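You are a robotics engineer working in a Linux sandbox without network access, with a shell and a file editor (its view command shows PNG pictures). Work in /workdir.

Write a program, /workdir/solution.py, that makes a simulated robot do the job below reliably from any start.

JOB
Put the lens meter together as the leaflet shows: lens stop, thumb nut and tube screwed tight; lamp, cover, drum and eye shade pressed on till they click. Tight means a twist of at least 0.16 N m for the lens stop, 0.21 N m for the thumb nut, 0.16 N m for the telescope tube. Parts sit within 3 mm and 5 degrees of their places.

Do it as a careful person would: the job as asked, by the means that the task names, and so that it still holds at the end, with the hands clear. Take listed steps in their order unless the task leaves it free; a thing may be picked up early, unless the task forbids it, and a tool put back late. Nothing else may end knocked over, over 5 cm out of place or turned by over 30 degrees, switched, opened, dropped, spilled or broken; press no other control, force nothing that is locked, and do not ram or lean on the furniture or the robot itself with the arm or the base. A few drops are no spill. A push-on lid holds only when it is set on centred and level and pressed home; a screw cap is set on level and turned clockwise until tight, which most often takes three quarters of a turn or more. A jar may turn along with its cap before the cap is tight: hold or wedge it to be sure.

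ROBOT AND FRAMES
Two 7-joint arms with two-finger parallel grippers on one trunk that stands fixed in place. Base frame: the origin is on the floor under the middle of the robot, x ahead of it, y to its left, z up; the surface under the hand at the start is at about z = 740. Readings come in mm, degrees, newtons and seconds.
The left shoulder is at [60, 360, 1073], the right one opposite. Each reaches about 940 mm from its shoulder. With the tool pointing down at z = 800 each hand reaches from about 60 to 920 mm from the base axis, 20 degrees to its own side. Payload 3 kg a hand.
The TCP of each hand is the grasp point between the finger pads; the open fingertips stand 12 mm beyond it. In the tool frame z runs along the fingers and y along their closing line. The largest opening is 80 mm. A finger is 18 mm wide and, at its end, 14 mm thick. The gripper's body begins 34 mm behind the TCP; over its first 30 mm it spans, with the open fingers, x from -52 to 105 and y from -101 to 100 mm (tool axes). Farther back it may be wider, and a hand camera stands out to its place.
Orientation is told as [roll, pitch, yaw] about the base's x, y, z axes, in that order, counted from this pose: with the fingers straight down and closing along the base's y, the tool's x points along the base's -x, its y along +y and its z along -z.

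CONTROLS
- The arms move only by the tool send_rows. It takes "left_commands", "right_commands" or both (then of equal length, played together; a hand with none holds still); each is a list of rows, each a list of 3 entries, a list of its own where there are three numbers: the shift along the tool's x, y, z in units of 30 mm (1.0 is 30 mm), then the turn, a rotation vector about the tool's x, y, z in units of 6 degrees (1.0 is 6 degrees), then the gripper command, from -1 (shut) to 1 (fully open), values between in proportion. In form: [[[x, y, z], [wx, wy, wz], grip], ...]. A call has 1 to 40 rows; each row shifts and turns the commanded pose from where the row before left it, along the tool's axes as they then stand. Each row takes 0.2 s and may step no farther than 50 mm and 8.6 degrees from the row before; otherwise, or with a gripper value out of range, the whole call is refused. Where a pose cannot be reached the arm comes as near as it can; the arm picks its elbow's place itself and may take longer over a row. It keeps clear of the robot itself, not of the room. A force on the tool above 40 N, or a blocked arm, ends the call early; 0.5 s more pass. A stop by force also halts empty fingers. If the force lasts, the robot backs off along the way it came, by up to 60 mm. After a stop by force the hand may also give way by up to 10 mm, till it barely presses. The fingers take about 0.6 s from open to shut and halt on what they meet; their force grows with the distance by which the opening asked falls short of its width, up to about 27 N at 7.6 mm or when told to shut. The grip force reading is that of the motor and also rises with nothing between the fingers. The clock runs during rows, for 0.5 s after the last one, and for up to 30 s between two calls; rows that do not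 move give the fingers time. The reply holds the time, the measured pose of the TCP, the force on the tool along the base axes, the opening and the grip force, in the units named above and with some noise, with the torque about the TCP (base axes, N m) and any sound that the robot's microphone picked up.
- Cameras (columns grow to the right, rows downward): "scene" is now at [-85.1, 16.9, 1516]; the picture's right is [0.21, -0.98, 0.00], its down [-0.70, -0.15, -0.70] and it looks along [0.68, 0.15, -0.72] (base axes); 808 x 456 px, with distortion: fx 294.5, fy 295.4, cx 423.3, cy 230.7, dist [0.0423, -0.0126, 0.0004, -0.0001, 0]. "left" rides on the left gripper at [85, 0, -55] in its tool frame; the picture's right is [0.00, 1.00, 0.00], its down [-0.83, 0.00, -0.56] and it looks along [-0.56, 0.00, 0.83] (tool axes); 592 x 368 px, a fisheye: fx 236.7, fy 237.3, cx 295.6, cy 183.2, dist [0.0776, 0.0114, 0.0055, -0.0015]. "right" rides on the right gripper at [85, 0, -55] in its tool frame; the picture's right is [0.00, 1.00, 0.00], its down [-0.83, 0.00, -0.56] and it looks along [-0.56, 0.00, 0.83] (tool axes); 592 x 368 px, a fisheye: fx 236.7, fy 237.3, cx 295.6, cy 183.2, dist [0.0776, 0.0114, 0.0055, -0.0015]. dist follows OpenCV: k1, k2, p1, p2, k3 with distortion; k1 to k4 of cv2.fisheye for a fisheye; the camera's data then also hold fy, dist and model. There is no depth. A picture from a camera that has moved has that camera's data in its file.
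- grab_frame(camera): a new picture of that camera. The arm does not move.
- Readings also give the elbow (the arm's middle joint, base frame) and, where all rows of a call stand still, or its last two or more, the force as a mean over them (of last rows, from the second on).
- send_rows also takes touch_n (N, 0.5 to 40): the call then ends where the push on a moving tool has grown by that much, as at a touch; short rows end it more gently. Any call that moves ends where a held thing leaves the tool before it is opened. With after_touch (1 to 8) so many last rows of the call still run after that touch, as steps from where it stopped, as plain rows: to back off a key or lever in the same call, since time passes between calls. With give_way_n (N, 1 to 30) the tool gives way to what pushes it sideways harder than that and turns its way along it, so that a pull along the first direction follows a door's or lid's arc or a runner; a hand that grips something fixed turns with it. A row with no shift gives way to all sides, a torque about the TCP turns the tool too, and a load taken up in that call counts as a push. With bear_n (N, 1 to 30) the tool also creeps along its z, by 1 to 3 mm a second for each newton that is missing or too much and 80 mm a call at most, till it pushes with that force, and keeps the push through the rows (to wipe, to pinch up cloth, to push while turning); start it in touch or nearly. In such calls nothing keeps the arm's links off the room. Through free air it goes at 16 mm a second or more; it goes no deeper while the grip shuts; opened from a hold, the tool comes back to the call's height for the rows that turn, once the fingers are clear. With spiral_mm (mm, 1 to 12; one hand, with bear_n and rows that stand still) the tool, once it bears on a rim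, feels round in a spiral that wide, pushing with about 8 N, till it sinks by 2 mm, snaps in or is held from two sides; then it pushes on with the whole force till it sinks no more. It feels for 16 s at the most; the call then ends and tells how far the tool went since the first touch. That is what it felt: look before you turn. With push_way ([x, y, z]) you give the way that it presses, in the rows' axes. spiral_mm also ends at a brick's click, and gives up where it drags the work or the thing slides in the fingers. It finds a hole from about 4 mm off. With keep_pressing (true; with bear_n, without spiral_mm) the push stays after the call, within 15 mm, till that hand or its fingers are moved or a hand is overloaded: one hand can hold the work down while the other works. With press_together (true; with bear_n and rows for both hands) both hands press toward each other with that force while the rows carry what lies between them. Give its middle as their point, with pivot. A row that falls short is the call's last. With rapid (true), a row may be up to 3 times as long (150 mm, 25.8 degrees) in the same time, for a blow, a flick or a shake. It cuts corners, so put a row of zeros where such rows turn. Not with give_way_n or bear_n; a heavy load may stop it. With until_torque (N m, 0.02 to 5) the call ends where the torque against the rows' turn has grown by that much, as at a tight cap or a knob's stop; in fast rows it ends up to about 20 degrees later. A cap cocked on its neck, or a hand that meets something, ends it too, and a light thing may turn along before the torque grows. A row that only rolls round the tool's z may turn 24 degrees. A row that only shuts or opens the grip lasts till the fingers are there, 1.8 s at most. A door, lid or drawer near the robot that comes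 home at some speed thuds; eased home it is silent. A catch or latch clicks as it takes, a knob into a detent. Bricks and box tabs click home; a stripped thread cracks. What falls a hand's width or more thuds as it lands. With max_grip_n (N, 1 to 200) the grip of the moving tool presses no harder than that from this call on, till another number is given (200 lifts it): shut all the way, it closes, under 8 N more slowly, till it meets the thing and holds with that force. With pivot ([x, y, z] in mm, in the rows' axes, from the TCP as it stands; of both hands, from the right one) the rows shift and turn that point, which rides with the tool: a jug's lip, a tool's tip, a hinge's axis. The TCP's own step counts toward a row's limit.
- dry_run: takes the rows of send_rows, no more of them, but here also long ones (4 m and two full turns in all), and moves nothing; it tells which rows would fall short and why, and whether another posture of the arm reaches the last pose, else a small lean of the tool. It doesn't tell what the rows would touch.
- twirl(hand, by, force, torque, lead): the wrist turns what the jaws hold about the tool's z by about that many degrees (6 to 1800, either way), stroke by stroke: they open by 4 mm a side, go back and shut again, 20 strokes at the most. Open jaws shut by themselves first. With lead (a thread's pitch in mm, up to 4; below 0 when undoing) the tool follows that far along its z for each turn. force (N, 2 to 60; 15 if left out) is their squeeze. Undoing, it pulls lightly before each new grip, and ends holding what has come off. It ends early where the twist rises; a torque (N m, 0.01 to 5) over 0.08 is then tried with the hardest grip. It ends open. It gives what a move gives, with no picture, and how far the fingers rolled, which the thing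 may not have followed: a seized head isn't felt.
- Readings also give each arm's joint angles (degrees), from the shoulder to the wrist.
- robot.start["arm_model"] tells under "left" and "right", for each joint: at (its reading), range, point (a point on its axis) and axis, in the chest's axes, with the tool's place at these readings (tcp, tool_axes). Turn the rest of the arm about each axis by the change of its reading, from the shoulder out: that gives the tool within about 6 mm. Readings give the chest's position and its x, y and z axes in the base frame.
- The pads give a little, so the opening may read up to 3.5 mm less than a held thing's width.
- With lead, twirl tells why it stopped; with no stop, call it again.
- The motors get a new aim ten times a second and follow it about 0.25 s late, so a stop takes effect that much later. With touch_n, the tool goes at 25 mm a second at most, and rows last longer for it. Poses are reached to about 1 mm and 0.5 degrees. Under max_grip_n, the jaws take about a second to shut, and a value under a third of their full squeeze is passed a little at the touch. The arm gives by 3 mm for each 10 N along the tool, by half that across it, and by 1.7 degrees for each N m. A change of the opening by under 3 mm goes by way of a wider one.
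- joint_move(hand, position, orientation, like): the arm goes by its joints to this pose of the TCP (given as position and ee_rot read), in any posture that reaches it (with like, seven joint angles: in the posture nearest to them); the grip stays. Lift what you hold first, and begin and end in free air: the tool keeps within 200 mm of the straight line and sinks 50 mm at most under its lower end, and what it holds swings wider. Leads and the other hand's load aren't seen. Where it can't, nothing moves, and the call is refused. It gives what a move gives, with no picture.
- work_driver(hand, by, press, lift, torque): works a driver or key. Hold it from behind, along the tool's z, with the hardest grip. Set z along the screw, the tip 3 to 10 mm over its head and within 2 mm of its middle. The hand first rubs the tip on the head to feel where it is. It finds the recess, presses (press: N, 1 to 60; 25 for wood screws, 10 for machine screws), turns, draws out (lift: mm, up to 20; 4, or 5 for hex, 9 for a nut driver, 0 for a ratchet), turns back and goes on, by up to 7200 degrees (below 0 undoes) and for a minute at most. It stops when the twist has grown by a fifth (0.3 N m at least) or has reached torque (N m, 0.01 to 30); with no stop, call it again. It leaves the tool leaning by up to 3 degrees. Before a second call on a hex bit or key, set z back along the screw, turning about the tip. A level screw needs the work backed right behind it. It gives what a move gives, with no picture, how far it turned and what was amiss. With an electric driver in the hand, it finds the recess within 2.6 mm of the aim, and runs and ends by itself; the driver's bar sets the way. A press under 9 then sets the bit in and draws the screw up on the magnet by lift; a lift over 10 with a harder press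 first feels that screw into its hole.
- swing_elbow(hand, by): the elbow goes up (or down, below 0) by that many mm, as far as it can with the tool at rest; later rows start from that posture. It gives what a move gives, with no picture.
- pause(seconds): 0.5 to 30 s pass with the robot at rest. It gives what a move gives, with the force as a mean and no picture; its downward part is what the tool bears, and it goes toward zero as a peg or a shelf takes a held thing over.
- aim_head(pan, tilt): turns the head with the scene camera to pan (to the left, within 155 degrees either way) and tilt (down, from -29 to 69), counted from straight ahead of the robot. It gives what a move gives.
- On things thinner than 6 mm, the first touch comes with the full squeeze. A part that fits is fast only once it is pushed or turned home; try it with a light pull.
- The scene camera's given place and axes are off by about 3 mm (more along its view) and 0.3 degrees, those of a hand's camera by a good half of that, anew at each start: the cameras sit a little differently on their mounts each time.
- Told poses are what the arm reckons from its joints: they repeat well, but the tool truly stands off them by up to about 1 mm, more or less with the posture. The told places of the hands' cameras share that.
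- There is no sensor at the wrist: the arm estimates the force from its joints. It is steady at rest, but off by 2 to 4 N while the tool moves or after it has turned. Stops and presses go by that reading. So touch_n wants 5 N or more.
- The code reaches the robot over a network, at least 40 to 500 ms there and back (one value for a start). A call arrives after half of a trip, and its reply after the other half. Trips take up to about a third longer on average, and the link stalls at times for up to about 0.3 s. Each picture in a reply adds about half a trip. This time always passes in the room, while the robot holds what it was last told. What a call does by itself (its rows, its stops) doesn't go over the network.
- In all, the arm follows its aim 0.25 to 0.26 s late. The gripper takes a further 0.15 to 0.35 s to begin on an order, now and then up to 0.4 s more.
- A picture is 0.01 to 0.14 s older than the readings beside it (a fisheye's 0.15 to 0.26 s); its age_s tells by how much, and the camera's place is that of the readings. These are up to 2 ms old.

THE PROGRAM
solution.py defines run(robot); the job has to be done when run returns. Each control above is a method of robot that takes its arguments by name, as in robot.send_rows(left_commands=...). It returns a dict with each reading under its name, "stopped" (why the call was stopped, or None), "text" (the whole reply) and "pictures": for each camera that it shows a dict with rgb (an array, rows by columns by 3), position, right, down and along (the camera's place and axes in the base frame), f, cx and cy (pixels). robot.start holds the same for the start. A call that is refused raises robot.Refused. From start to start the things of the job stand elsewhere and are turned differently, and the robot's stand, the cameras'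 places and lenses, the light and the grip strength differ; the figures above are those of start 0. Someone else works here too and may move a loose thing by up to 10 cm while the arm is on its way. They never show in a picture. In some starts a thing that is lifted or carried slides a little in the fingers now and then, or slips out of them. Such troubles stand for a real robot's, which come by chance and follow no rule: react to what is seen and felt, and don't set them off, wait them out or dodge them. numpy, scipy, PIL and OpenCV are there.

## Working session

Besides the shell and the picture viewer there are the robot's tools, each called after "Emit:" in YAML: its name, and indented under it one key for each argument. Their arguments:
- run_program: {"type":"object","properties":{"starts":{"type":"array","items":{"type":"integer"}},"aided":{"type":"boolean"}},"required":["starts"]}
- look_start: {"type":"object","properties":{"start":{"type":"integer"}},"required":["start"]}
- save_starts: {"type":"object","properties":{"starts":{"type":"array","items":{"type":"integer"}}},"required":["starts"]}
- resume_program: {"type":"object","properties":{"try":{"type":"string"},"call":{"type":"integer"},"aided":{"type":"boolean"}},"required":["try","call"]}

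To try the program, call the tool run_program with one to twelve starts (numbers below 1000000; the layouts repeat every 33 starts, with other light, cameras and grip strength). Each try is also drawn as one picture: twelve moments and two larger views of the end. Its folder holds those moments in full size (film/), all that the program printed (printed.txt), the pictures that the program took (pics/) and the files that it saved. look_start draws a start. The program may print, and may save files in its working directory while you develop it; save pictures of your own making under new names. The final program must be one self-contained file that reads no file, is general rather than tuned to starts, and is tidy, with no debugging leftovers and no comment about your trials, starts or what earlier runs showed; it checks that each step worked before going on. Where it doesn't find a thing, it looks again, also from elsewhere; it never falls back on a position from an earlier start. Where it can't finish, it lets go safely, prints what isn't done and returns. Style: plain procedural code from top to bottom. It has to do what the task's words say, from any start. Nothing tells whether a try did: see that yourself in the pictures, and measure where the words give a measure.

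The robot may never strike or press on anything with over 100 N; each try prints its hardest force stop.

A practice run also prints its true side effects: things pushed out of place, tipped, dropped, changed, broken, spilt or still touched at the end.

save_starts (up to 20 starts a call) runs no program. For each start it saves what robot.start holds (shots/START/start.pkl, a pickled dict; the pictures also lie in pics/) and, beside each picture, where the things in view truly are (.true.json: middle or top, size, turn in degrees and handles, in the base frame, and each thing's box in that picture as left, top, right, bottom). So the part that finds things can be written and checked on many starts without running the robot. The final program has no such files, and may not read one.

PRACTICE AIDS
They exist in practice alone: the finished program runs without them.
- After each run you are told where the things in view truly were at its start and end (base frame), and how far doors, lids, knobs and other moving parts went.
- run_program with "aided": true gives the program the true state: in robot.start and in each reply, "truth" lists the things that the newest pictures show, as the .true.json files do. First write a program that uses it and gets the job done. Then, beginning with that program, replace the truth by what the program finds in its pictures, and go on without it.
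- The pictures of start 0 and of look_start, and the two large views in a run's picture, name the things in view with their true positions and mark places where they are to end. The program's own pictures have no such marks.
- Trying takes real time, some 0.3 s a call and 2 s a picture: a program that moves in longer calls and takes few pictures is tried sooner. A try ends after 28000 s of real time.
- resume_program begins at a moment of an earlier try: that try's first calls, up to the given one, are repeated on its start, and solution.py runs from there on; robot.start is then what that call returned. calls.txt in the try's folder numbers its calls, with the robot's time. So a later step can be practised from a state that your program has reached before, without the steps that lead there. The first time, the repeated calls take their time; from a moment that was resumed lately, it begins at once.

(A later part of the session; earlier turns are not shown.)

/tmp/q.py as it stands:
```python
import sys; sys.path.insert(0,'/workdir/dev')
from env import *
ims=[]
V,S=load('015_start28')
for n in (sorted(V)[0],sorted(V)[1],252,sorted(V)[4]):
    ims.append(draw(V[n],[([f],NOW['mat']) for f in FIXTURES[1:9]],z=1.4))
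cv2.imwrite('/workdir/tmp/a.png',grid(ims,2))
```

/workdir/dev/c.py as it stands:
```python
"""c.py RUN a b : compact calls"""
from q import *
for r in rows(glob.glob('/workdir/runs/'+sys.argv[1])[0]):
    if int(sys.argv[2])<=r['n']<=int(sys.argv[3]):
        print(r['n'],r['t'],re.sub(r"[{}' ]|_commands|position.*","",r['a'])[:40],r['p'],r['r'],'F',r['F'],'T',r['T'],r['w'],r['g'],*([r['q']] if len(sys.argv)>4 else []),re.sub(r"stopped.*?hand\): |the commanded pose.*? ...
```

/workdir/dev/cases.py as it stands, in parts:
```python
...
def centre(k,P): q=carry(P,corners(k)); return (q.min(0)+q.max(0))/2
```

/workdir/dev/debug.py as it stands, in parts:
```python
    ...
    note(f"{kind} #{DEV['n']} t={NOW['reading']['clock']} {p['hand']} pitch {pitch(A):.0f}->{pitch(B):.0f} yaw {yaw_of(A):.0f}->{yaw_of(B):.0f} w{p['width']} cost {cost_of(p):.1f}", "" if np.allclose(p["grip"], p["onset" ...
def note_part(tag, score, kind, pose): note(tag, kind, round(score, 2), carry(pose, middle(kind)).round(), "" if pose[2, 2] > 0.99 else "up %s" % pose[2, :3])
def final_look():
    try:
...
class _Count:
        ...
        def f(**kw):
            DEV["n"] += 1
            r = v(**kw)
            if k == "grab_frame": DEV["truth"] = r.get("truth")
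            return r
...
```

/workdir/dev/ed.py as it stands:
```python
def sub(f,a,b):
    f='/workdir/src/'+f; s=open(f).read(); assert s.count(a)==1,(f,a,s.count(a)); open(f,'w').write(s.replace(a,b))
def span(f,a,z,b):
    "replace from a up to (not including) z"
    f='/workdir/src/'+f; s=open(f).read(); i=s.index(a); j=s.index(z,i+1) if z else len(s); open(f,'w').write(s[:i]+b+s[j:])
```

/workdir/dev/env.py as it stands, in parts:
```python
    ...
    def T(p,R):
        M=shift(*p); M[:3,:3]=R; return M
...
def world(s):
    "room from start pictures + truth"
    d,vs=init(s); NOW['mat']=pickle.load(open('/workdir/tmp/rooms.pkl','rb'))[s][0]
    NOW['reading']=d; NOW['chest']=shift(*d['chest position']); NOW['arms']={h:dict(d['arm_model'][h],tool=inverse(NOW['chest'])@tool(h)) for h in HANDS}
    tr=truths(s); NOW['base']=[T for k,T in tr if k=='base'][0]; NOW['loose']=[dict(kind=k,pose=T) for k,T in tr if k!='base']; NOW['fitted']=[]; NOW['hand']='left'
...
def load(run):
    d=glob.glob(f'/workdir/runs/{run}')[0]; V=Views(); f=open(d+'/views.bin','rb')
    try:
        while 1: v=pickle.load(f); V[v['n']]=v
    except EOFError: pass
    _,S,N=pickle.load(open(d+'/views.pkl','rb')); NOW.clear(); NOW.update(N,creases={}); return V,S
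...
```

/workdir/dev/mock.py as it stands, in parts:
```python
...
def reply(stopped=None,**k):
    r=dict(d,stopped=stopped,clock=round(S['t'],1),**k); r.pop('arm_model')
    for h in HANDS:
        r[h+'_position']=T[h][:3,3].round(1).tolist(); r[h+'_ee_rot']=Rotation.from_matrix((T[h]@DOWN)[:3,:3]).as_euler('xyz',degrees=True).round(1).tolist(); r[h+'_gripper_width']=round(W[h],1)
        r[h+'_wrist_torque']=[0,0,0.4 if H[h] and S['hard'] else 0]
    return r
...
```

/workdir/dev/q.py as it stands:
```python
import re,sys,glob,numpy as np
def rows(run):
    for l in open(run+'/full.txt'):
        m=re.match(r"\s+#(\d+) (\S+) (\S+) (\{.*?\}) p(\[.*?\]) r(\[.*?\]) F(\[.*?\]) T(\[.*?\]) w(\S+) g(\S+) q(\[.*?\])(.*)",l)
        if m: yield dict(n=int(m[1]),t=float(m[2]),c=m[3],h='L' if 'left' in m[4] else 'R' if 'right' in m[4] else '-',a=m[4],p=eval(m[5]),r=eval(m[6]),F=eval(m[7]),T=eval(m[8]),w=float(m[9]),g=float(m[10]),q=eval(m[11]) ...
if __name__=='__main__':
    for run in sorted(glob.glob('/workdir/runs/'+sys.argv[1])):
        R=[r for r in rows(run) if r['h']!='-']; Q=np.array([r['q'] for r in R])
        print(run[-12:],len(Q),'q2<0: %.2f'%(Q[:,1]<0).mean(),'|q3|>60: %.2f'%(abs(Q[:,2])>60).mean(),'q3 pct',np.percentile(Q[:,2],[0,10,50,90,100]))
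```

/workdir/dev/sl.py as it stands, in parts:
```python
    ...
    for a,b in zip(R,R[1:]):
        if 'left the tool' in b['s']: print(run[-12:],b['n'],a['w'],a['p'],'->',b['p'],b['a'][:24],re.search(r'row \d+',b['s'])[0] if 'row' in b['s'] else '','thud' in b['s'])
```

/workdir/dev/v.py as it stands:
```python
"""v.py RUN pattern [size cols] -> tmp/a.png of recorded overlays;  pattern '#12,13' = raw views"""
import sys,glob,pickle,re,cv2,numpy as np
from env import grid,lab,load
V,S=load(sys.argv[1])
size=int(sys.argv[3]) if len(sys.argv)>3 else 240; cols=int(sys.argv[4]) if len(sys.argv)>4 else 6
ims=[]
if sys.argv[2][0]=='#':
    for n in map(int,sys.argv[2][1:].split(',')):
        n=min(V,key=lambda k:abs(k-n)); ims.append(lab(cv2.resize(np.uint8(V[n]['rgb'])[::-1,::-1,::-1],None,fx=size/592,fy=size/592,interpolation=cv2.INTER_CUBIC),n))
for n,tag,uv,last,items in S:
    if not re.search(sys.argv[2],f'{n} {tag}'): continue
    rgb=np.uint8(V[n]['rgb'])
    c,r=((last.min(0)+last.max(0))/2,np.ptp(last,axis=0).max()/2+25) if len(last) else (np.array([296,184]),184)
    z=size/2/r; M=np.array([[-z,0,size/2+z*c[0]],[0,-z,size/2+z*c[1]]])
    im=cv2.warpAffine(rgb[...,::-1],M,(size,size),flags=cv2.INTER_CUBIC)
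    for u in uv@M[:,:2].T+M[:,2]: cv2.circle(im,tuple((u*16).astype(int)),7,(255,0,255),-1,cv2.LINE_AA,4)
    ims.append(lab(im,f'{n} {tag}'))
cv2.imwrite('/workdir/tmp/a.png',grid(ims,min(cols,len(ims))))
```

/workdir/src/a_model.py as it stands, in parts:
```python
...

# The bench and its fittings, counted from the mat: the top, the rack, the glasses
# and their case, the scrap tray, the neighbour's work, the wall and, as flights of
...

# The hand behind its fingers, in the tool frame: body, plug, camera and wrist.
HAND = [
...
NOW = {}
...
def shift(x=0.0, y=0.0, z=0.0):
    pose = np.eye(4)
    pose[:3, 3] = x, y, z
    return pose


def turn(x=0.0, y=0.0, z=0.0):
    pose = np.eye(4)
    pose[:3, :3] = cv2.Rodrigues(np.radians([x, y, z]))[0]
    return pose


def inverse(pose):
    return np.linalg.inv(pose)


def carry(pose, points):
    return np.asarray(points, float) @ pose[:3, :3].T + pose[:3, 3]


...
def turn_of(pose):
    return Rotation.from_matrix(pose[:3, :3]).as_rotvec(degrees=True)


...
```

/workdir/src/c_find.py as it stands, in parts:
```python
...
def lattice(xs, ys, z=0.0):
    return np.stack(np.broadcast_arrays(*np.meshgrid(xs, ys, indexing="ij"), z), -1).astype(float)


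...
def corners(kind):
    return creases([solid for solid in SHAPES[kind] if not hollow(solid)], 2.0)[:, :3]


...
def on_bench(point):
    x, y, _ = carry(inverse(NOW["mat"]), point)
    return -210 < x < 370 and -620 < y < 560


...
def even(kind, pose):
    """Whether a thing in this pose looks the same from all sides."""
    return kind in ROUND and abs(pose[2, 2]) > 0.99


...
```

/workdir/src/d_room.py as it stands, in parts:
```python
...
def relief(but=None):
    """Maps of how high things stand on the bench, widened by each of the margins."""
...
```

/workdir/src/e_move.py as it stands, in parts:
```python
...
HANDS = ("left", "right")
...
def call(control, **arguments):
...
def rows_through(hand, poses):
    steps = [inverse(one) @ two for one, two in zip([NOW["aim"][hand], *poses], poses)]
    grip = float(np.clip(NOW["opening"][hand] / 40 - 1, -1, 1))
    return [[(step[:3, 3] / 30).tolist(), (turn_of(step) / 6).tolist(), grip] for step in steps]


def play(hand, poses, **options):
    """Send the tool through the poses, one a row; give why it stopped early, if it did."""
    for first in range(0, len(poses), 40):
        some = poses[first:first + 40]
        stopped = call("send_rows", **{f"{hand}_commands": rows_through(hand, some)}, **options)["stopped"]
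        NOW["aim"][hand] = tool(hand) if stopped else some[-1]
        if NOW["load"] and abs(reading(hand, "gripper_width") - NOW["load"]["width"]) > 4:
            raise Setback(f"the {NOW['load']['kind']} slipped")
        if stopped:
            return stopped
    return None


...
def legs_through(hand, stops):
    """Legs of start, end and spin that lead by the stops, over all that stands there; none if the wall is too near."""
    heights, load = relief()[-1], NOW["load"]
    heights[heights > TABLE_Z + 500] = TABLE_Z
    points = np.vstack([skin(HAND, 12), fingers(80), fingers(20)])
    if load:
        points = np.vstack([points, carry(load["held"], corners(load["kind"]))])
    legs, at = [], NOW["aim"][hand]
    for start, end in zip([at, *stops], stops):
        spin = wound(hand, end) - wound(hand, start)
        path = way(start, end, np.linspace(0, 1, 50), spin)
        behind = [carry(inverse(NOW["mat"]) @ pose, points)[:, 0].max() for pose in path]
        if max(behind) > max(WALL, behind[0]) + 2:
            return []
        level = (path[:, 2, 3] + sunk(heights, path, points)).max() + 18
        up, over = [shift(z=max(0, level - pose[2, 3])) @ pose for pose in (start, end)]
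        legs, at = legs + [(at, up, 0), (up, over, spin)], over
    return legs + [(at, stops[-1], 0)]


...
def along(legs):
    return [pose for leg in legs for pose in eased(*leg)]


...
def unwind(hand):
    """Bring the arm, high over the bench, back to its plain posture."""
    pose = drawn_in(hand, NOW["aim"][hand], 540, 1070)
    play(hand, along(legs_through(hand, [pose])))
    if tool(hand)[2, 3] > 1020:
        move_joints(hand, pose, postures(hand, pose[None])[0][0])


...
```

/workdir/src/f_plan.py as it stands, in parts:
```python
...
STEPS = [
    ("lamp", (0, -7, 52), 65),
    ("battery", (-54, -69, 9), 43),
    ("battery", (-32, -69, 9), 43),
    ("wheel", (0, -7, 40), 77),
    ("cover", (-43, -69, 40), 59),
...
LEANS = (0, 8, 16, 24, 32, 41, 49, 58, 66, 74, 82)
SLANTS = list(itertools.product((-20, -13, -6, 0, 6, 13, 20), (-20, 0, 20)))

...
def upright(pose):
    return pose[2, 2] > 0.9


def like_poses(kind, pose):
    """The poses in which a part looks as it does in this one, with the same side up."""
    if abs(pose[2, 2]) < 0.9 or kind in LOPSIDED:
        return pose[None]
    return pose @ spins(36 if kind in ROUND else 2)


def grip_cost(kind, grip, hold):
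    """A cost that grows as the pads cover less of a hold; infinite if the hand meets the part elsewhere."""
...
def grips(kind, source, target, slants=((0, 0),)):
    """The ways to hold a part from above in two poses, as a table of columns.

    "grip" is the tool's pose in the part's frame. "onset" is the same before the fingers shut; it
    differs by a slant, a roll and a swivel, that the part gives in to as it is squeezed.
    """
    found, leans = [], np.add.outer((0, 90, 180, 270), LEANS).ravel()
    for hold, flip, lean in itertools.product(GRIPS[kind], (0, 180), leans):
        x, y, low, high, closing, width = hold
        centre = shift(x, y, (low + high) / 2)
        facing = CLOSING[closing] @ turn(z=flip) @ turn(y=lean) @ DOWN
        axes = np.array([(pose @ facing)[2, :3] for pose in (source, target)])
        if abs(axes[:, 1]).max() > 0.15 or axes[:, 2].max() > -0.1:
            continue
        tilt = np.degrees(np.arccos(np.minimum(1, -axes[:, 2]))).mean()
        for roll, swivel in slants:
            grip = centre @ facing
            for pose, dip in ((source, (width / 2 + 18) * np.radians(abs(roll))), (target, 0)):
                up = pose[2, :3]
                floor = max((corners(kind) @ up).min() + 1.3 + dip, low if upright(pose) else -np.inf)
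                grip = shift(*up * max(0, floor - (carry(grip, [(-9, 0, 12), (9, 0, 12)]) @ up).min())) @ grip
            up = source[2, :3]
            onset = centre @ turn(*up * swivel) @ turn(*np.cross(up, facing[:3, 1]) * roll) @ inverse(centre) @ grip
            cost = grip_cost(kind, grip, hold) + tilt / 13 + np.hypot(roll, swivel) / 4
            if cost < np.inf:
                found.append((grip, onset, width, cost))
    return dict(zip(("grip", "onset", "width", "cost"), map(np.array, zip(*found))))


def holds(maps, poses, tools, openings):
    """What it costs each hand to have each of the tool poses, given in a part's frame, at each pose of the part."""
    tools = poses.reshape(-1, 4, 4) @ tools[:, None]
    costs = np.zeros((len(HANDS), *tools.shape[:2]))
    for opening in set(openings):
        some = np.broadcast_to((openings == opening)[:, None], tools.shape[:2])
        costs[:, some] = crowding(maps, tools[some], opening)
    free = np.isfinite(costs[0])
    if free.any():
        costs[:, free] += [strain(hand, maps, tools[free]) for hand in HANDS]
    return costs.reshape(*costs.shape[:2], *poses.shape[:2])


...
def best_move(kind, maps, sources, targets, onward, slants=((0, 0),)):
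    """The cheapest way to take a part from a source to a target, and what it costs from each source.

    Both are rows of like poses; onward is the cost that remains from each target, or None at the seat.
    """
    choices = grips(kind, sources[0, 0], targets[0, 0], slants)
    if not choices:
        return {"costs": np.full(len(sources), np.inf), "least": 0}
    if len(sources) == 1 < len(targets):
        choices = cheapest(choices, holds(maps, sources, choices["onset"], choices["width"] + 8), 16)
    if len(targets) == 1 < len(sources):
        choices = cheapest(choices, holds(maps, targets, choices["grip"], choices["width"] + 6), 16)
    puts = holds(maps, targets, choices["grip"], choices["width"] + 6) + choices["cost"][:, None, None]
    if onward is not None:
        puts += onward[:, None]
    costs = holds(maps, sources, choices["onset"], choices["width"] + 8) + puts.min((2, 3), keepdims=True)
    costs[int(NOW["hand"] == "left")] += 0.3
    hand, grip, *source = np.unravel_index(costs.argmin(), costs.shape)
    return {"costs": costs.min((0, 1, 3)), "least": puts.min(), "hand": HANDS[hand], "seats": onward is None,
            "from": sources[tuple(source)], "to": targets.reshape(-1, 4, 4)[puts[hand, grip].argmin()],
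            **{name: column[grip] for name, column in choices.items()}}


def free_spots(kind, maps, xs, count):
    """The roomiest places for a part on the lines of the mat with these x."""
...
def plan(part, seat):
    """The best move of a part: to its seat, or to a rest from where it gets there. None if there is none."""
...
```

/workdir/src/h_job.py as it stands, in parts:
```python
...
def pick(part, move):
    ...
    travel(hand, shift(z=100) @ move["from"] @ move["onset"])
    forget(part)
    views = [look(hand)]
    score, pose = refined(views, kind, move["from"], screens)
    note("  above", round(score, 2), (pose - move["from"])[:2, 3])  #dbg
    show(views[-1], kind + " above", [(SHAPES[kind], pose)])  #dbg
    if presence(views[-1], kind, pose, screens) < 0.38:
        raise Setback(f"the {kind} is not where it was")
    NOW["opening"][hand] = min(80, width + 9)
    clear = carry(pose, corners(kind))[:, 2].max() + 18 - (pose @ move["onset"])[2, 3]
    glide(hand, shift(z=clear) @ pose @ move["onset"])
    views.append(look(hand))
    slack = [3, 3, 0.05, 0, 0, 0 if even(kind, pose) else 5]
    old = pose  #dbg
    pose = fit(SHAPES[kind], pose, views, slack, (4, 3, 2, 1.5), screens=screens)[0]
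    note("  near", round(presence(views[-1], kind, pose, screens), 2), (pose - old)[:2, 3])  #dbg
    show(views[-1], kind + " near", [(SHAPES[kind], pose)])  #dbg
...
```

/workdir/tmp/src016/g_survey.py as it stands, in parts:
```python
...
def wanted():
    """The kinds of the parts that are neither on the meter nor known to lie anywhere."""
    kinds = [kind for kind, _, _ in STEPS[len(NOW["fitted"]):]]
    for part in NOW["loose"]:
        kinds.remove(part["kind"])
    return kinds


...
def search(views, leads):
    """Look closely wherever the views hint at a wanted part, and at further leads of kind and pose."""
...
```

View /workdir/tmp/a.png

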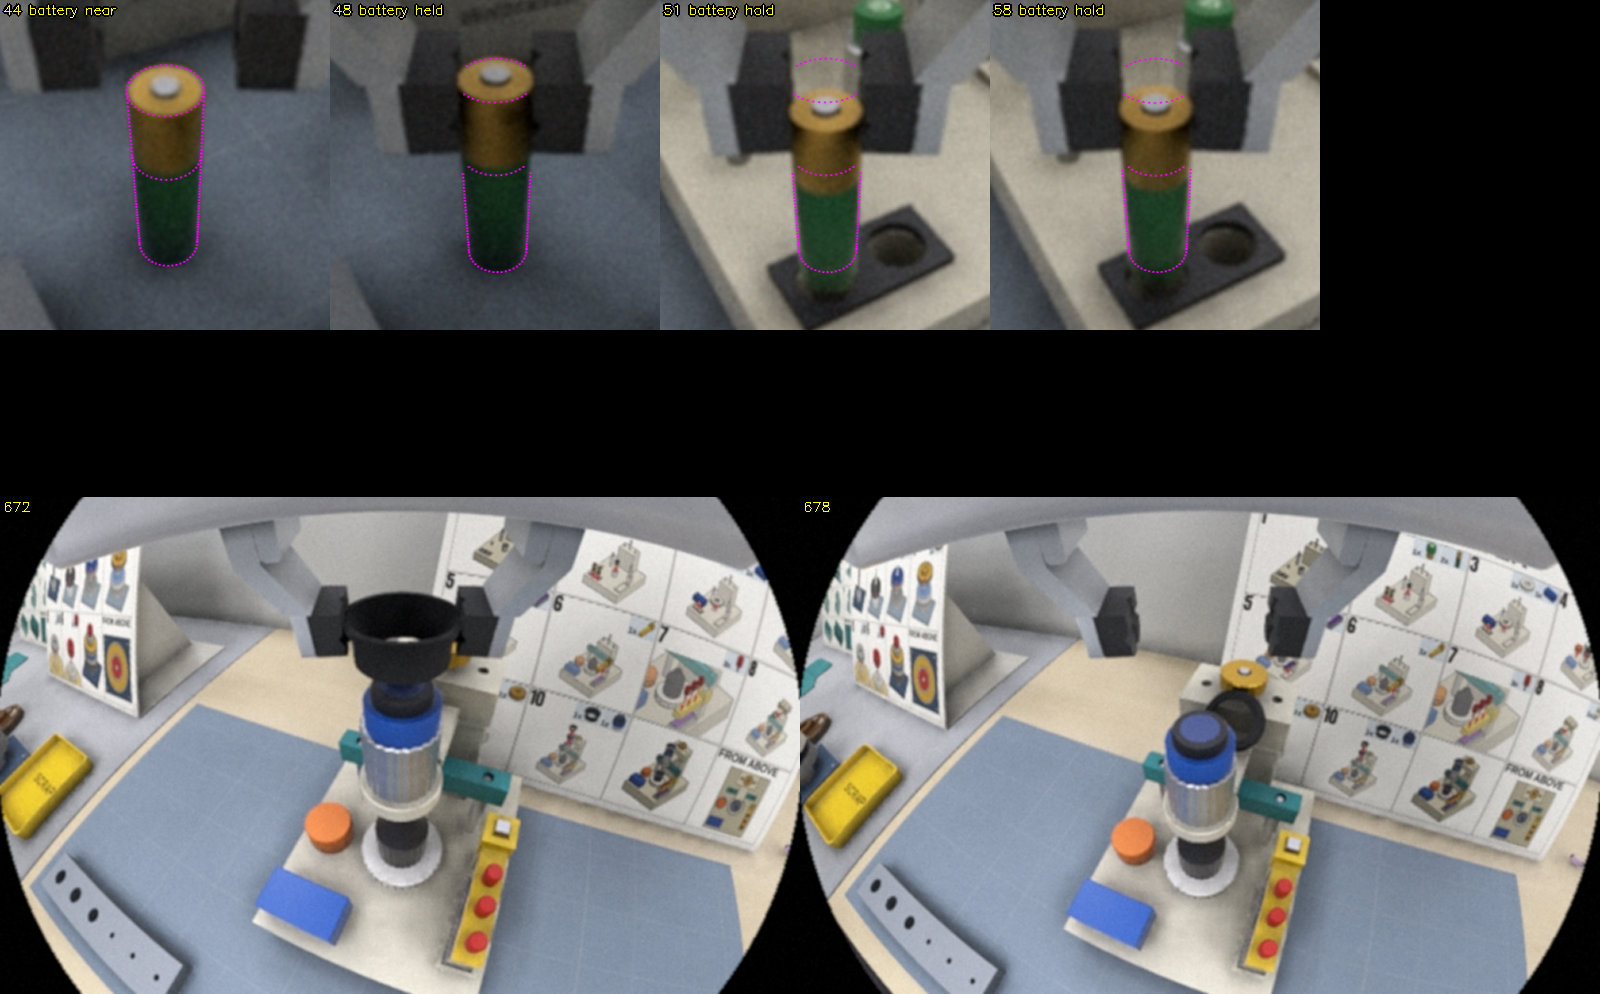

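```bash
cd /workdir/dev && cat > _t.py <<'EOF'
from q import *
for run in sorted(glob.glob('/workdir/runs/01[0-9]*')+glob.glob('/workdir/runs/009*')):
    try: R=list(rows(run))
    except Exception: continue
    for i,r in enumerate(R):
        if 'pop' in r['s']:
            print(run[-12:])
            for x in R[max(0,i-3):i+1]: print('   ',x['n'],re.sub(r"[{}' ]|_commands|position.*","",x['a'])[:30],x['p'],x['r'],x['F'],x['w'],x['g'],re.findall('heard.*',x['s']))
print()
for run in sorted(glob.glob('/workdir/runs/019*')):
    R=list(rows(run)); print(run[-8:],[(r['w'],r['g'],R[i+1]['F']) for i,r in enumerate(R) if 'snap' in r['s']])
EOF
python _t.py; python c.py 019_start11 66 69 q;  python c.py 019_start11 84 87 q
```

```text
s/009_start7
    37 left:2 [598.2, 63.1, 834.8] [0.1, -7.8, -0.8] [0.9, -0.7, 1.2] 14.8 34.3 []
    38 left:9,touch_n:7 [598.0, 62.8, 820.1] [0.2, -7.8, -0.8] [1.7, -0.1, -0.2] 14.8 33.8 ['heard\': \'snap\', \'stopped in row 9 (left hand)\': "the force on the tool changed by as much as was asked; the commanded pose now lies on the row\'s line, as far along as the tool got"}']
    39 left:10,bear_n:25,push_way:[0. [598.1, 62.8, 819.6] [-0.1, -8.2, -0.8] [-5.5, 5.2, 24.2] 14.8 34.0 []
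    41 left:2 [598.9, 62.5, 819.7] [0.0, -8.2, -0.8] [-1.0, -1.2, 0.3] 21.8 0.0 ["heard': 'pop'}"]
s/009_start7
    125 left:12,touch_n:7 [531.1, 104.4, 804.0] [-0.4, 32.1, 179.1] [-1.5, 0.8, 3.0] 52.5 33.7 []
    126 left:5,bear_n:10,spiral_mm:3,p [531.5, 106.7, 800.0] [-0.2, 32.3, 179.0] [-0.1, -0.1, -0.3] 52.5 33.9 ["heard': 'snap', 'stopped in row 5 (left hand)': 'it sank and bears again, or is held from two sides; the commanded pose is now the measured one'}"]
    127 left:10,bear_n:25,push_way:[-0 [531.5, 106.7, 800.0] [-0.2, 32.6, 179.0] [-4.3, 3.2, 26.3] 52.5 34.0 []
    129 left:2 [531.5, 106.8, 799.9] [-0.2, 32.6, 179.0] [-0.7, 0.2, -0.8] 58.6 0.1 ["heard': 'pop'}"]
s/013_start2
    190 left:2,max_grip_n:200 [677.2, 53.7, 805.7] [0.5, -9.6, -27.7] [0.3, -0.4, 0.5] 40.8 0.0 []
    191 left:14 [676.3, 51.1, 807.2] [-0.4, -8.2, 47.8] [-0.8, 1.9, -0.6] 40.8 0.1 []
    193 left:2 [672.6, 55.6, 807.4] [-1.1, -8.3, 47.7] [-17.8, 14.4, 4.8] 74.9 0.1 []
    194 left:6 [677.1, 51.0, 867.1] [-0.4, -8.2, 47.7] [-0.5, 0.2, -1.1] 79.7 0.0 ["heard': 'pop', 'stops so far': '6, the hardest at 40 N'}"]
s/016_start5
    805 right:21 [627.4, -73.8, 956.3] [-0.2, -0.4, 26.9] [0.2, -0.7, 2.8] 33.8 24.9 []
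    807 right:3 [627.6, -74.0, 946.7] [-0.2, -0.4, 26.9] [-1.4, -0.7, 3.8] 33.8 24.4 []
    808 right:7,touch_n:7 [627.1, -73.8, 937.6] [-0.1, -0.3, 26.9] [-1.1, -1.2, 6.5] 33.8 24.6 ["heard': 'snap'}"]
    809 right:2 [627.0, -73.8, 937.7] [-0.2, -0.4, 26.9] [0.9, 0.4, -1.4] 41.9 0.0 ["heard': 'pop'}"]
/019_start19
    714 right:3 [657.6, -11.0, 947.1] [-0.1, -16.1, 29.8] [0.8, -0.6, 0.2] 35.1 20.6 []
    715 right:8,touch_n:7 [658.6, -10.1, 939.8] [-0.1, -16.1, 29.8] [0.0, 0.4, -0.2] 35.1 20.6 ["heard': 'snap'}"]
    716 hand:right, [658.7, -10.0, 939.9] [-0.1, -16.1, 29.8] [0.0, 0.7, -0.3] 35.1 20.9 []
    717 right:2 [658.7, -10.0, 939.8] [-0.1, -16.1, 29.8] [0.1, 0.8, -0.1] 43.3 0.0 ["heard': 'pop'}"]
s/019_start9
    673 right:3 [780.8, -18.0, 946.1] [-0.1, -7.8, 21.4] [2.3, 1.7, -1.5] 34.8 45.3 []
    674 right:8,touch_n:7 [781.4, -17.7, 938.3] [-0.1, -7.8, 21.4] [-1.1, 0.2, 2.6] 34.8 44.7 ["heard': 'snap'}"]
    675 hand:right, [781.4, -17.7, 938.3] [-0.1, -7.8, 21.4] [-1.1, 0.0, 2.5] 34.8 45.0 []
    676 right:2 [781.4, -17.7, 938.3] [-0.1, -7.8, 21.4] [-2.0, -1.9, 1.4] 42.7 0.0 ["heard': 'pop'}"]

_start11 [(15.0, 20.6, [0.4, 0.9, 1.2]), (52.5, 20.7, [-0.7, -2.4, -1.6]), (33.0, 18.5, [1.6, 0.9, -0.9])]
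_start12 [(15.0, 22.9, [-2.4, 0.0, 0.0]), (52.6, 23.2, [1.7, -1.6, 0.0]), (33.0, 22.9, [1.4, -1.2, 1.6])]
_start14 [(1.0, 0.1, [3.1, -1.6, -1.3]), (52.2, 44.8, [-1.4, -0.2, -0.1]), (32.8, 45.3, [0.3, -0.2, -0.2]), (34.0, 44.8, [-0.3, 0.1, 0.0])]
_start17 [(14.4, 39.8, [0.2, -0.1, -0.1]), (52.6, 39.5, [0.0, -1.0, -3.0]), (32.8, 39.9, [-0.1, -0.5, 0.1]), (34.6, 39.6, [1.2, 0.6, -0.8])]
_start19 [(14.8, 21.3, [1.3, 0.9, -0.5]), (52.6, 21.3, [0.2, 0.5, -0.3]), (33.1, 20.8, [-1.3, 0.4, 1.0]), (35.1, 20.6, [0.0, 0.7, -0.3]), (26.1, 0.0, [-1.9, -0.6, 1.2])]
9_start2 [(14.6, 29.5, [1.2, 0.3, 1.0]), (52.6, 30.0, [0.6, -0.5, 0.1]), (32.6, 30.1, [-1.9, 1.1, -0.8]), (34.8, 30.3, [1.1, 0.6, 1.1])]
_start21 [(14.6, 42.3, [1.3, 0.4, -0.5])]
_start22 [(14.8, 34.4, [1.2, -0.3, -0.7]), (52.4, 34.1, [2.0, -0.2, 0.8]), (33.1, 34.3, [-1.0, 0.7, -2.6]), (34.6, 33.9, [-0.3, 0.7, -1.0])]
_start28 [(14.8, 25.8, [1.0, 0.2, 0.6]), (52.5, 26.1, [-0.9, -0.1, -1.4]), (32.7, 25.7, [-0.5, -0.3, 1.4]), (34.1, 26.1, [-0.4, 0.4, -1.2])]
9_start3 [(14.7, 28.3, [1.5, 2.1, -1.0]), (52.5, 27.7, [3.9, -3.1, -0.9]), (32.7, 27.9, [-0.6, 1.8, 1.0]), (34.2, 28.1, [0.7, 2.0, 3.0])]
_start31 [(14.8, 38.4, [0.5, 0.3, 0.9]), (52.4, 39.3, [-0.2, 0.1, -0.5]), (32.6, 39.0, [0.4, -0.5, 0.6])]
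9_start9 [(14.6, 45.1, [0.7, 2.2, -1.5]), (52.3, 44.5, [-0.5, -0.6, 0.4]), (32.9, 44.9, [1.4, -0.3, -0.4]), (34.8, 44.7, [-1.1, 0.0, 2.5])]
67 160.7 left:3 [442.0, 284.8, 833.8] [-0.2, 0.1, -9.0] F [-1.0, 1.1, -1.0] T [-0.05, -0.23, 0.01] 13.2 20.2 [6, 4, 5, 158, -1, 18, 2]   
68 165.3 left:22,touch_n:7 [442.0, 284.6, 796.6] [-0.2, 0.1, -9.0] F [0.9, -0.7, 1.2] T [0.33, 0.16, 0.04] 13.2 21.1 [6, 12, 4, 157, -3, 11, 4]  ~the force on the tool passed its limit at 40 N (the readings are from after the stop); ~
69 166.1 hand:left, [442.1, 284.6, 796.5] [-0.2, 0.1, -9.0] F [0.3, -1.2, 1.0] T [0.33, 0.09, 0.05] 13.2 21.0 [6, 12, 4, 157, -3, 11, 4]   
85 185.3 left:3 [441.4, 263.0, 833.0] [0.3, 0.0, -58.8] F [-1.8, -3.1, -0.2] T [0.38, -0.34, -0.01] 13.2 21.0 [4, 5, 10, 157, -4, 18, -42]   
86 189.7 left:22,touch_n:7 [440.5, 262.7, 796.5] [0.3, 0.0, -58.8] F [-1.7, 2.7, -1.0] T [-0.46, -0.03, 0.09] 13.2 21.1 [6, 12, 7, 156, -9, 11, -38]  ~the force on the tool passed its limit at 40 N (the readings are from after the stop); ~
87 190.5 hand:left, [440.5, 262.7, 796.5] [0.3, 0.0, -58.8] F [-1.5, 2.8, -0.7] T [-0.5, -0.07, 0.13] 13.2 20.8 [6, 13, 7, 156, -9, 11, -38]   
```

```bash
cd /workdir/dev && cat > _t.py <<'EOF'
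from q import *
for run in sorted(glob.glob('/workdir/runs/019*')):
    R=[r for r in rows(run) if r['h']!='-']; last={}
    for r in R:
        o=last.get(r['h'])
        if o and (abs(r['q'][2])>80>=abs(o['q'][2]) or 'out of reach' in r['s']): print(run[-7:],r['n'],r['h'],np.round(o['p']),np.round(o['r']),o['q'][:4],'->',np.round(r['p']),np.round(r['r']),r['q'], 'OUT' if 'out of reach' in r['s'] else '')
        last[r['h']]=r
EOF
python _t.py | cut -c1-200; python v.py 019_start14 'wheel (near|held|hold)' 260 6; cp ../tmp/a.png ../tmp/b.png; python v.py 019_start22 'arm (near|held|hold)' 260 6; python -c "
import cv2,numpy as np
cv2.imwrite('../tmp/a.png',np.vstack([cv2.imread('../tmp/b.png')[:260],cv2.imread('../tmp/a.png')[:260]]))"; grep -h -B6 "slid in" ../runs/019*/log.txt | cut -c1-150;  grep -h -B3 "wheel is not where" ../runs/019*/log.txt | cut -c1-150
```

```text
start11 337 R [489. 174. 877.] [-0. -0. 11.] [73, 40, -26, 94] -> [ 459. -836. 1041.] [ 0.  0. -5.] [71, -32, -110, 103, -33, 68, -24] 
start11 390 L [ 733.  375. 1004.] [  0.  20. 120.] [46, 39, -64, 99] -> [393. 510. 990.] [-0.  0.  0.] [114, 34, -137, 156, 29, 54, -46] 
start11 464 L [516.  39. 990.] [-0.  0.  0.] [66, 8, -32, 122] -> [ 459.  835. 1039.] [-0. -0.  5.] [71, -32, -111, 103, -32, 68, -25] 
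start11 552 R [ 492.  232. 1032.] [ 0. -0. 60.] [18, 51, 59, 70] -> [ 460. -835. 1043.] [-0.  0. -5.] [-115, 54, 88, 100, -55, 82, -12] 
start12 435 L [543.  89. 990.] [-0. -0.  0.] [86, 12, -58, 123] -> [ 459.  835. 1040.] [0. 0. 5.] [67, -40, -102, 102, -41, 72, -19] 
start12 466 R [ 542. -201. 1039.] [ 0. -0.  0.] [56, -6, -37, 129] -> [ 458. -835. 1039.] [ 0. -0. -5.] [74, -28, -115, 104, -28, 66, -27] 
start14 78 R [ 460. -836. 1040.] [ 0. -0. -5.] [-31, 15, -21, 105] -> [428. -92. 855.] [  0. -24.  20.] [-98, -13, 136, 158, -7, -11, 27] 
start14 86 R [425. -94. 756.] [ -0. -24.  31.] [-119, -35, 152, 152] -> [435. -87. 860.] [  0. -21.  31.] [-131, -9, 164, 156, -20, -5, 22] OUT
start14 341 L [ 424. -415.  861.] [  0. -20. -60.] [69, 67, -9, 50] -> [ 454.  752. 1030.] [-0. -1.  1.] [58, -20, -98, 120, -22, 58, -29] 
start14 550 R [ 459. -835. 1040.] [ 0.  0. -5.] [-98, 22, 54, 104] -> [582.  70. 860.] [ 0. -8. 70.] [-104, -44, 138, 100, 47, 46, -59] 
_start3 604 L [531. -34. 863.] [ 0.  0. 60.] [71, 32, -32, 112] -> [ 458.  835. 1042.] [ 0. -0.  5.] [67, -38, -104, 103, -39, 71, -20] 
_start3 685 R [ 459. -835. 1040.] [ 0.  0. -5.] [-82, 17, 36, 105] -> [500. 231. 855.] [ -0.   0. -40.] [-94, -62, 130, 75, 48, 65, 71] 
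start31 420 L [ 545. -121.  874.] [-0.  1. -2.] [71, 42, -32, 94] -> [ 459.  834. 1040.] [-0.  0.  5.] [70, -34, -108, 103, -34, 69, -23] 
start31 613 R [ 460. -835. 1040.] [ 0.  0. -5.] [-69, 15, 21, 104] -> [492. -60. 990.] [0. 0. 0.] [-66, -12, 100, 128, 15, 51, 24] 
start31 674 R [ 459. -835. 1041.] [ 0. -0. -5.] [-72, 15, 24, 105] -> [493. -60. 989.] [ 0.  0. -0.] [-65, -16, 97, 128, 21, 52, 20] 
start31 691 L [493. 210. 990.] [-0. -0.  0.] [-52, -25, 69, 140] -> [618. 141. 990.] [-0.  0.  0.] [-100, -29, 115, 112, 31, 59, 1] 
_start9 936 L [559. -10. 959.] [  0.  -0. -40.] [68, 23, -34, 109] -> [ 460.  835. 1039.] [-0.  0.  5.] [75, -28, -116, 104, -27, 66, -28] 
wheel #281 t=614.8 left pitch -49->41 yaw 120->-9 w56 cost 10.1  
  above 0.82 [0.29 1.01]
  near 0.68 [-0.5  -0.15]
  width 54.8 off [1.37 0.25 0.54] [-0.15 -0.   -0.13]
  dry row 5, 6, 7 (row 5: the arm is stretched; short by 8.0 mm and 7.0 degrees; another posture of the arm reaches the last pose)
  in hand 0.58 0.25 [-0.15  0.1  -0.16] 0.0 wide 0.6 [-0.56  0.04  0.56] 0.8 54.8
SETBACK 298 the wheel slid in the fingers
--
  width 19.4 off [ 0.06  0.11 -0.12] [ 0.02 -0.1  -0.11]
arm #340 t=596.0 right pitch -0->-0 yaw -90->-174 w16 cost 1.2  
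  above 0.87 [0.06 1.04]
  near 0.79 [ 0.06 -0.53]
  width 15.1 off [-0.14  0.17  0.33] [ 0.    0.   -0.05]
  in hand 0.95 0.71 [ 0.63 -0.01  0.95] 1.5 wide 0.99 [-0.3   0.01  1.74] 0.9 15.1
SETBACK 353 the arm slid in the fingers
wheel #209 t=447.2 left pitch 24->24 yaw -30->-19 w56 cost 5.6  
  above 0.71 [0.42 1.56]
  near 0.28 [0.12 0.13]
SETBACK 214 the wheel is not where it was
--
wheel #116 t=243.9 left pitch 8->-82 yaw -110->180 w56 cost 21.6  VIA [ 436.24 -245.78]
  above 0.87 [-0.7  0.4]
  near 0.02 [0.   0.01]
SETBACK 122 the wheel is not where it was
```

View /workdir/tmp/a.png

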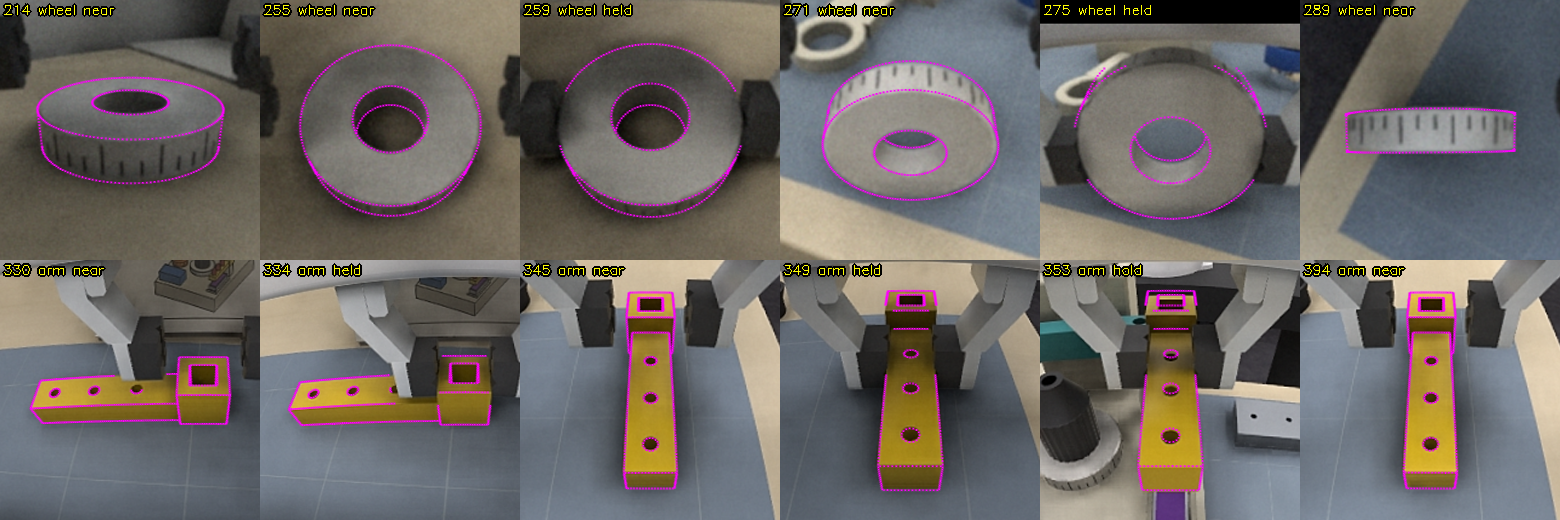

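```bash
cd /workdir/dev
cat > _t.py <<'EOF'
from q import *
for run in sorted(glob.glob('/workdir/runs/01[3-69]*')):
    R=[r for r in rows(run) if r['h']!='-']; L=open(run+'/log.txt').read()
    for i,r in enumerate(R):
        if 'left the tool' in r['s']:
            m=re.search(r'SETBACK %d the (\w+) slipped'%r['n'],L); f=m and re.search(r'found %s (.*)'%m[1],L[m.end():])
            print(run[-11:],r['n'],m and m[1],re.search(r'row \d+',r['s'])[0],r['a'][-4:],np.round(R[i-1]['p']),np.round(np.subtract(r['p'],R[i-1]['p'])),R[i-1]['g'],'|',f and f[1])
EOF
python _t.py
```

```text
013_start28 111 None row 9  21} [798. 261. 761.] [-12. -15.  95.] 26.2 | None
015_start28 248 None row 9  17} [564. 141. 776.] [ -0.   0. 152.] 25.9 | None
/015_start3 173 None row 9  23} [ 694. -354.  755.] [ -1.   0. 179.] 28.1 | None
/015_start7 134 None row 2 : 2} [606.  65. 832.] [1. 1. 3.] 34.1 | None
/016_start1 49 battery row 9  19} [527.  63. 788.] [ 10. -19. 106.] 34.9 | 0.64 [532.  89. 747.] up [-1.  0. -0.]
016_start30 356 pin row 17  25} [714. 332. 766.] [-100. -241.  127.] 20.5 | 0.71 [679. 240. 745.] up [-1.  0.  0.]
/016_start8 225 table row 9  36} [745. 286. 757.] [ -0.   1. 174.] 32.6 | 0.83 [783. 301. 749.] 
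/016_start8 676 shade row 19  28} [ 659. -374.  755.] [ -4. 209. 208.] 33.0 | None
019_start17 381 nut row 11  26} [ 519. -367.  756.] [  6.  11. 184.] 39.4 | 0.59 [ 520. -367.  749.] 
019_start22 120 drum row 16  36} [ 754. -246.  762.] [-43. -33. 135.] 34.4 | 0.86 [ 745. -250.  750.] 
019_start22 473 bridge row 17  40} [ 623. -577.  764.] [-12.  16. 184.] 34.4 | 0.86 [ 603. -581.  751.] 
019_start28 87 wheel row 11  27} [653. 166. 757.] [ -2.  -7. 120.] 26.1 | 0.87 [647. 165. 746.] up [-0. -0. -1.]
/019_start3 571 tube row 9  17} [527. -25. 776.] [  2.   1. 152.] 28.3 | 0.5 [ 846. -370.  756.] up [-1.  0. -0.]
/019_start3 783 tube row 8  33} [ 496. -160.  756.] [  1.   0. 156.] 28.1 | 0.65 [ 486. -161.  756.] up [-1.  0.  0.]
019_start31 68 battery row 10  22} [799.  22. 792.] [-21.  -3. 118.] 39.1 | 0.72 [743.  65. 747.] up [-1.  0. -0.]
```

```bash
cd /workdir && cp -r src tmp/src019 && cd dev && cat > _e.py <<'EOF'
from ed import *
span('a_model.py','# The bench and its fittings','# The hand behind','''# The bench and its fittings, counted from the mat: the top, the rack, the neighbours'
# work, the scrap tray, the wall, the fronts, temples and tips of two pairs of glasses
# and, as flights of steps, the two leaning leaflets.
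WALL = 371
LEAFLETS = [(180, -172), (84, 612)]
FIXTURES = [
    ("box", 200, 0, 760, 2400, -30, 0, None),
    ("box", -111, 205, 44, 198, 0, 19, None),
    ("box", 30, -750, 200, 200, 0, 45, None),
    ("box", 200, -750, 160, 200, 0, 230, None),
    ("box", -70, 640, 150, 190, 0, 150, None),
    ("box", -55, 590, 145, 395, 0, 35, None),
    ("box", WALL + 100, 0, 200, 2400, 0, 900, None),
    *[("box", x, -560, 144, 22, 0, 44, None) for x in (-57, 120)],
    *[("box", x + side * 70, -497, 8, 110, 0, 10, None) for x in (-57, 120) for side in (-1, 1)],
    *[("box", x + side * 65, -427, 9, 32, 0, 24, None) for x in (-57, 120) for side in (-1, 1)],
    *[("box", x + 45 + 0.52 * top, y, 100, 422, 0, top, None) for x, y in LEAFLETS for top in range(10, 271, 10)],
]

''')
sub('c_find.py','''    return -210 < x < 370 and -620 < y < 560
''','''    return -210 < x < WALL and -620 < y < 560 and not any(x > foot and abs(y - mid) < 205 for foot, mid in LEAFLETS)
''')
sub('e_move.py','max(WALL, behind[0]) + 2','max(WALL - 10, behind[0], behind[-1]) + 2')
sub('e_move.py','''        stopped = call("send_rows", **{f"{hand}_commands": rows_through(hand, some)}, **options)["stopped"]
''','''        reply = call("send_rows", **{f"{hand}_commands": rows_through(hand, some)}, **options)
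        stopped = reply["stopped"] or ("out of reach" if "out of reach" in reply["text"] else None)
''')
sub('e_move.py','''    play(hand, along(legs_through(hand, [pose])))
''','''    for _ in range(3):
        if play(hand, along(legs_through(hand, [pose]))) != "out of reach":
            break
        call("swing_elbow", hand=hand, by=-25)
''')
sub('f_plan.py','SLANTS = list(itertools.product((-20, -13, -6, 0, 6, 13, 20), (-20, 0, 20)))','SLANTS = list(itertools.product((-32, -24, -16, -8, 0, 8, 16, 24, 32), (-25, 0, 25)))')
sub('f_plan.py','pose[2, 2] > 0.9\n','pose[2, 2] > 0.99\n')
sub('f_plan.py','abs(pose[2, 2]) < 0.9 or','abs(pose[2, 2]) < 0.99 or')
span('f_plan.py','        if abs(axes[:, 1]).max() > 0.15','def holds(','''        if np.any(abs(axes[:, 1]) > (0.65, 0.15)) or axes[:, 2].max() > -0.1:
            continue
        tilt = np.degrees(np.arccos(np.minimum(1, -axes[:, 2]))).mean()
        for roll, swivel in slants:
            up, skew = source[2, :3], np.hypot(roll, swivel * (not even(kind, source)))
            slant = centre @ turn(*up * swivel) @ turn(*np.cross(up, facing[:3, 1]) * roll) @ inverse(centre)
            grip, opening = centre @ facing, min(80, width + 9 + 4 * round(skew / 10))
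            tips = lattice((-9, 9), (-opening / 2 - 14, opening / 2 + 14), 12)
            for pose, bent, least in (source, slant, -99), (target, np.eye(4), low if upright(target) else -99):
                floor = max((corners(kind) @ pose[2, :3]).min() + 1.3, least)
                grip = shift(*pose[2, :3] * max(0, floor - (carry(bent @ grip, tips) @ pose[2, :3]).min())) @ grip
            onset = shift(*grip[:3, 3] - centre[:3, 3]) @ slant @ centre @ facing
            cost = grip_cost(kind, grip, hold) + tilt / 13 + skew / 4
            if cost < np.inf:
                found.append((grip, slant @ grip, width, opening, cost))
    return dict(zip(("grip", "onset", "width", "opening", "cost"), map(np.array, zip(*found))))


''')
sub('f_plan.py','''            onset = shift(*grip[:3, 3] - centre[:3, 3]) @ slant @ centre @ facing
''','')
sub('f_plan.py','''                grip = shift(*pose[2, :3] * max(0, floor - (carry(bent @ grip, tips) @ pose[2, :3]).min())) @ grip
''','''                lift = max(0, floor - (carry(bent @ grip, tips) @ pose[2, :3]).min())
                grip = shift(*pose[2, :3] * lift / np.cos(np.radians(roll))) @ grip
''')
s=open('/workdir/src/f_plan.py').read().replace('choices["onset"], choices["width"] + 8','choices["onset"], choices["opening"]'); open('/workdir/src/f_plan.py','w').write(s)
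sub('h_job.py','NOW["opening"][hand] = min(80, width + 9)','NOW["opening"][hand] = move["opening"]')
EOF
python _e.py; grep -m1 -h "out of reach" ../runs/019_start14/*.txt | cut -c1-300; ls ../runs/019_start14 | head -30 | tr '\n' ' '
cat > t14.py <<'EOF'
"""t14.py S.. : plan all steps from the real survey of that layout"""
from env import *
def pitch(T): return np.degrees(np.arctan2(-T[2,0],-T[2,2]))
def real_world(s):
    for d in sorted(glob.glob('/workdir/runs/0*_start*'),reverse=True):
        if int(d.split('start')[-1])%33!=s or not glob.glob(d+'/ck_*') or int(d.split('/')[-1][:3])<16: continue
        n=min(int(f.split('_')[-1][:-4]) for f in glob.glob(d+'/ck_*')); N=pickle.load(open(f'{d}/ck_{n}.pkl','rb'))[0]
        if N['fitted']: continue
        NOW.clear(); NOW.update(N,creases={},failed={h:[] for h in HANDS}); NOW['loose']=[p for p in NOW['loose'] if on_bench(p['pose'][:3,3])]; return d
    world(s)
def brief(kind,p): return kind+':NONE' if p is None else f"{kind[:3]}:{p['hand'][0]}{pitch(p['from']@p['onset']):.0f}>{pitch(p['to']@p['grip']):.0f}"+('' if p['seats'] else 'VIA')+('' if np.allclose(p['grip'],p['onset']) else str(turn_of(p['onset']@inverse(p['grip'])).round()))+f"({p['costs'][0]:.0f})"
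if __name__=='__main__':
  for s in map(int,sys.argv[1:]):
    real_world(s); t=time.time(); o=[]; miss=wanted()
    for kind,seat,entry in STEPS:
        c=[p for p in NOW['loose'] if p['kind']==kind] or [dict(kind=kind,pose=shift(*free_spots(kind,relief(),[0],1)[0]))]
        p=plan(c[0],seat)
        if p is None or p['costs'][0]>9: o.append(brief(kind,p))
        NOW['loose']=[q for q in NOW['loose'] if q is not c[0]]; NOW['fitted'].append((kind,seat))
    print(s,' '.join(o),round(time.time()-t),'s',miss or '',flush=True)
EOF
(OMP_NUM_THREADS=1 timeout 550 python t14.py $(seq 0 2 32) > ../tmp/t8a.txt &  OMP_NUM_THREADS=1 timeout 550 python t14.py $(seq 1 2 32) > ../tmp/t8b.txt; wait); cat ../tmp/t8a.txt ../tmp/t8b.txt | sort -n
```

```text
      #86 200.3 send_r {'right_commands': 15} p[435.4, -86.8, 860.2] r[0.0, -20.6, 31.1] F[0.6, -0.3, 0.5] T[0.02, -0.01, -0.04] w14.6 g44.7 q[-131, -9, 164, 156, -20, -5, 22]  {'right hand out of reach, approached as far as the arm can': 'row 8 (row 8: joint 3 at its end (1 is at the shoulder); sho
    #86  {'right hand out of reach, approached as far as the arm can': 'row 8 (row 8: joint 3 at its end (1 is at the shoulder); short by 28.0 mm and 3.0 degrees)'}
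calls.txt ck_173.pkl ck_19.pkl ck_191.pkl ck_209.pkl ck_215.pkl ck_27.pkl ck_307.pkl ck_385.pkl ck_403.pkl ck_421.pkl ck_513.pkl ck_531.pkl ck_568.pkl ck_586.pkl ck_604.pkl ck_622.pkl ck_640.pkl ck_658.pkl ck_759.pkl ck_825.pkl ck_843.pkl ck_98.pkl film film.png full.txt log.txt pics printed.txt solution.py 0  13 s 
1  15 s 
2  12 s 
3  13 s 
4  15 s ['nut']
5  15 s 
6 pad:r24>24VIA(10) 17 s 
7  16 s ['tube']
8 pad:l0>0[-0. -8. -0.](9) 23 s 
9 tab:l16>16(11) 14 s 
10 cov:r24>24(9) 13 s ['battery']
11 pin:l-58>-58[ -0.   0. -25.](16) 67 s 
12  14 s 
13  14 s ['nut']
14 pad:l-49>-49VIA(17) 13 s 
15  12 s ['nut']
16  11 s ['nut']
17  13 s 
18 arm:r24>24VIA(10) 13 s ['nut']
19 tab:l-0>-0VIA(12) 13 s 
20  12 s ['nut', 'tube', 'shade']
21 bat:r-58>-58[ -8.   2. -25.](18) dru:l-49>-49VIA(14) 55 s 
22 arm:r-8>-8VIA(10) 14 s 
23  12 s ['nut', 'tube', 'shade']
24  13 s ['nut', 'tube', 'shade']
25 pin:r-0>-0[-32.   0.   0.](23) 46 s ['nut', 'tube', 'shade']
26 tab:l-16>-16(9) 13 s ['nut', 'tube', 'shade']
27  12 s ['nut', 'tube', 'shade']
28 tab:l-16>-16(11) 13 s 
29 tab:l-0>-0[-16.  -3.  25.](15) 46 s 
30 tab:l0>0[16.  0.  0.](10) 19 s 
31  12 s 
32  12 s ['nut', 'tube', 'shade']
```

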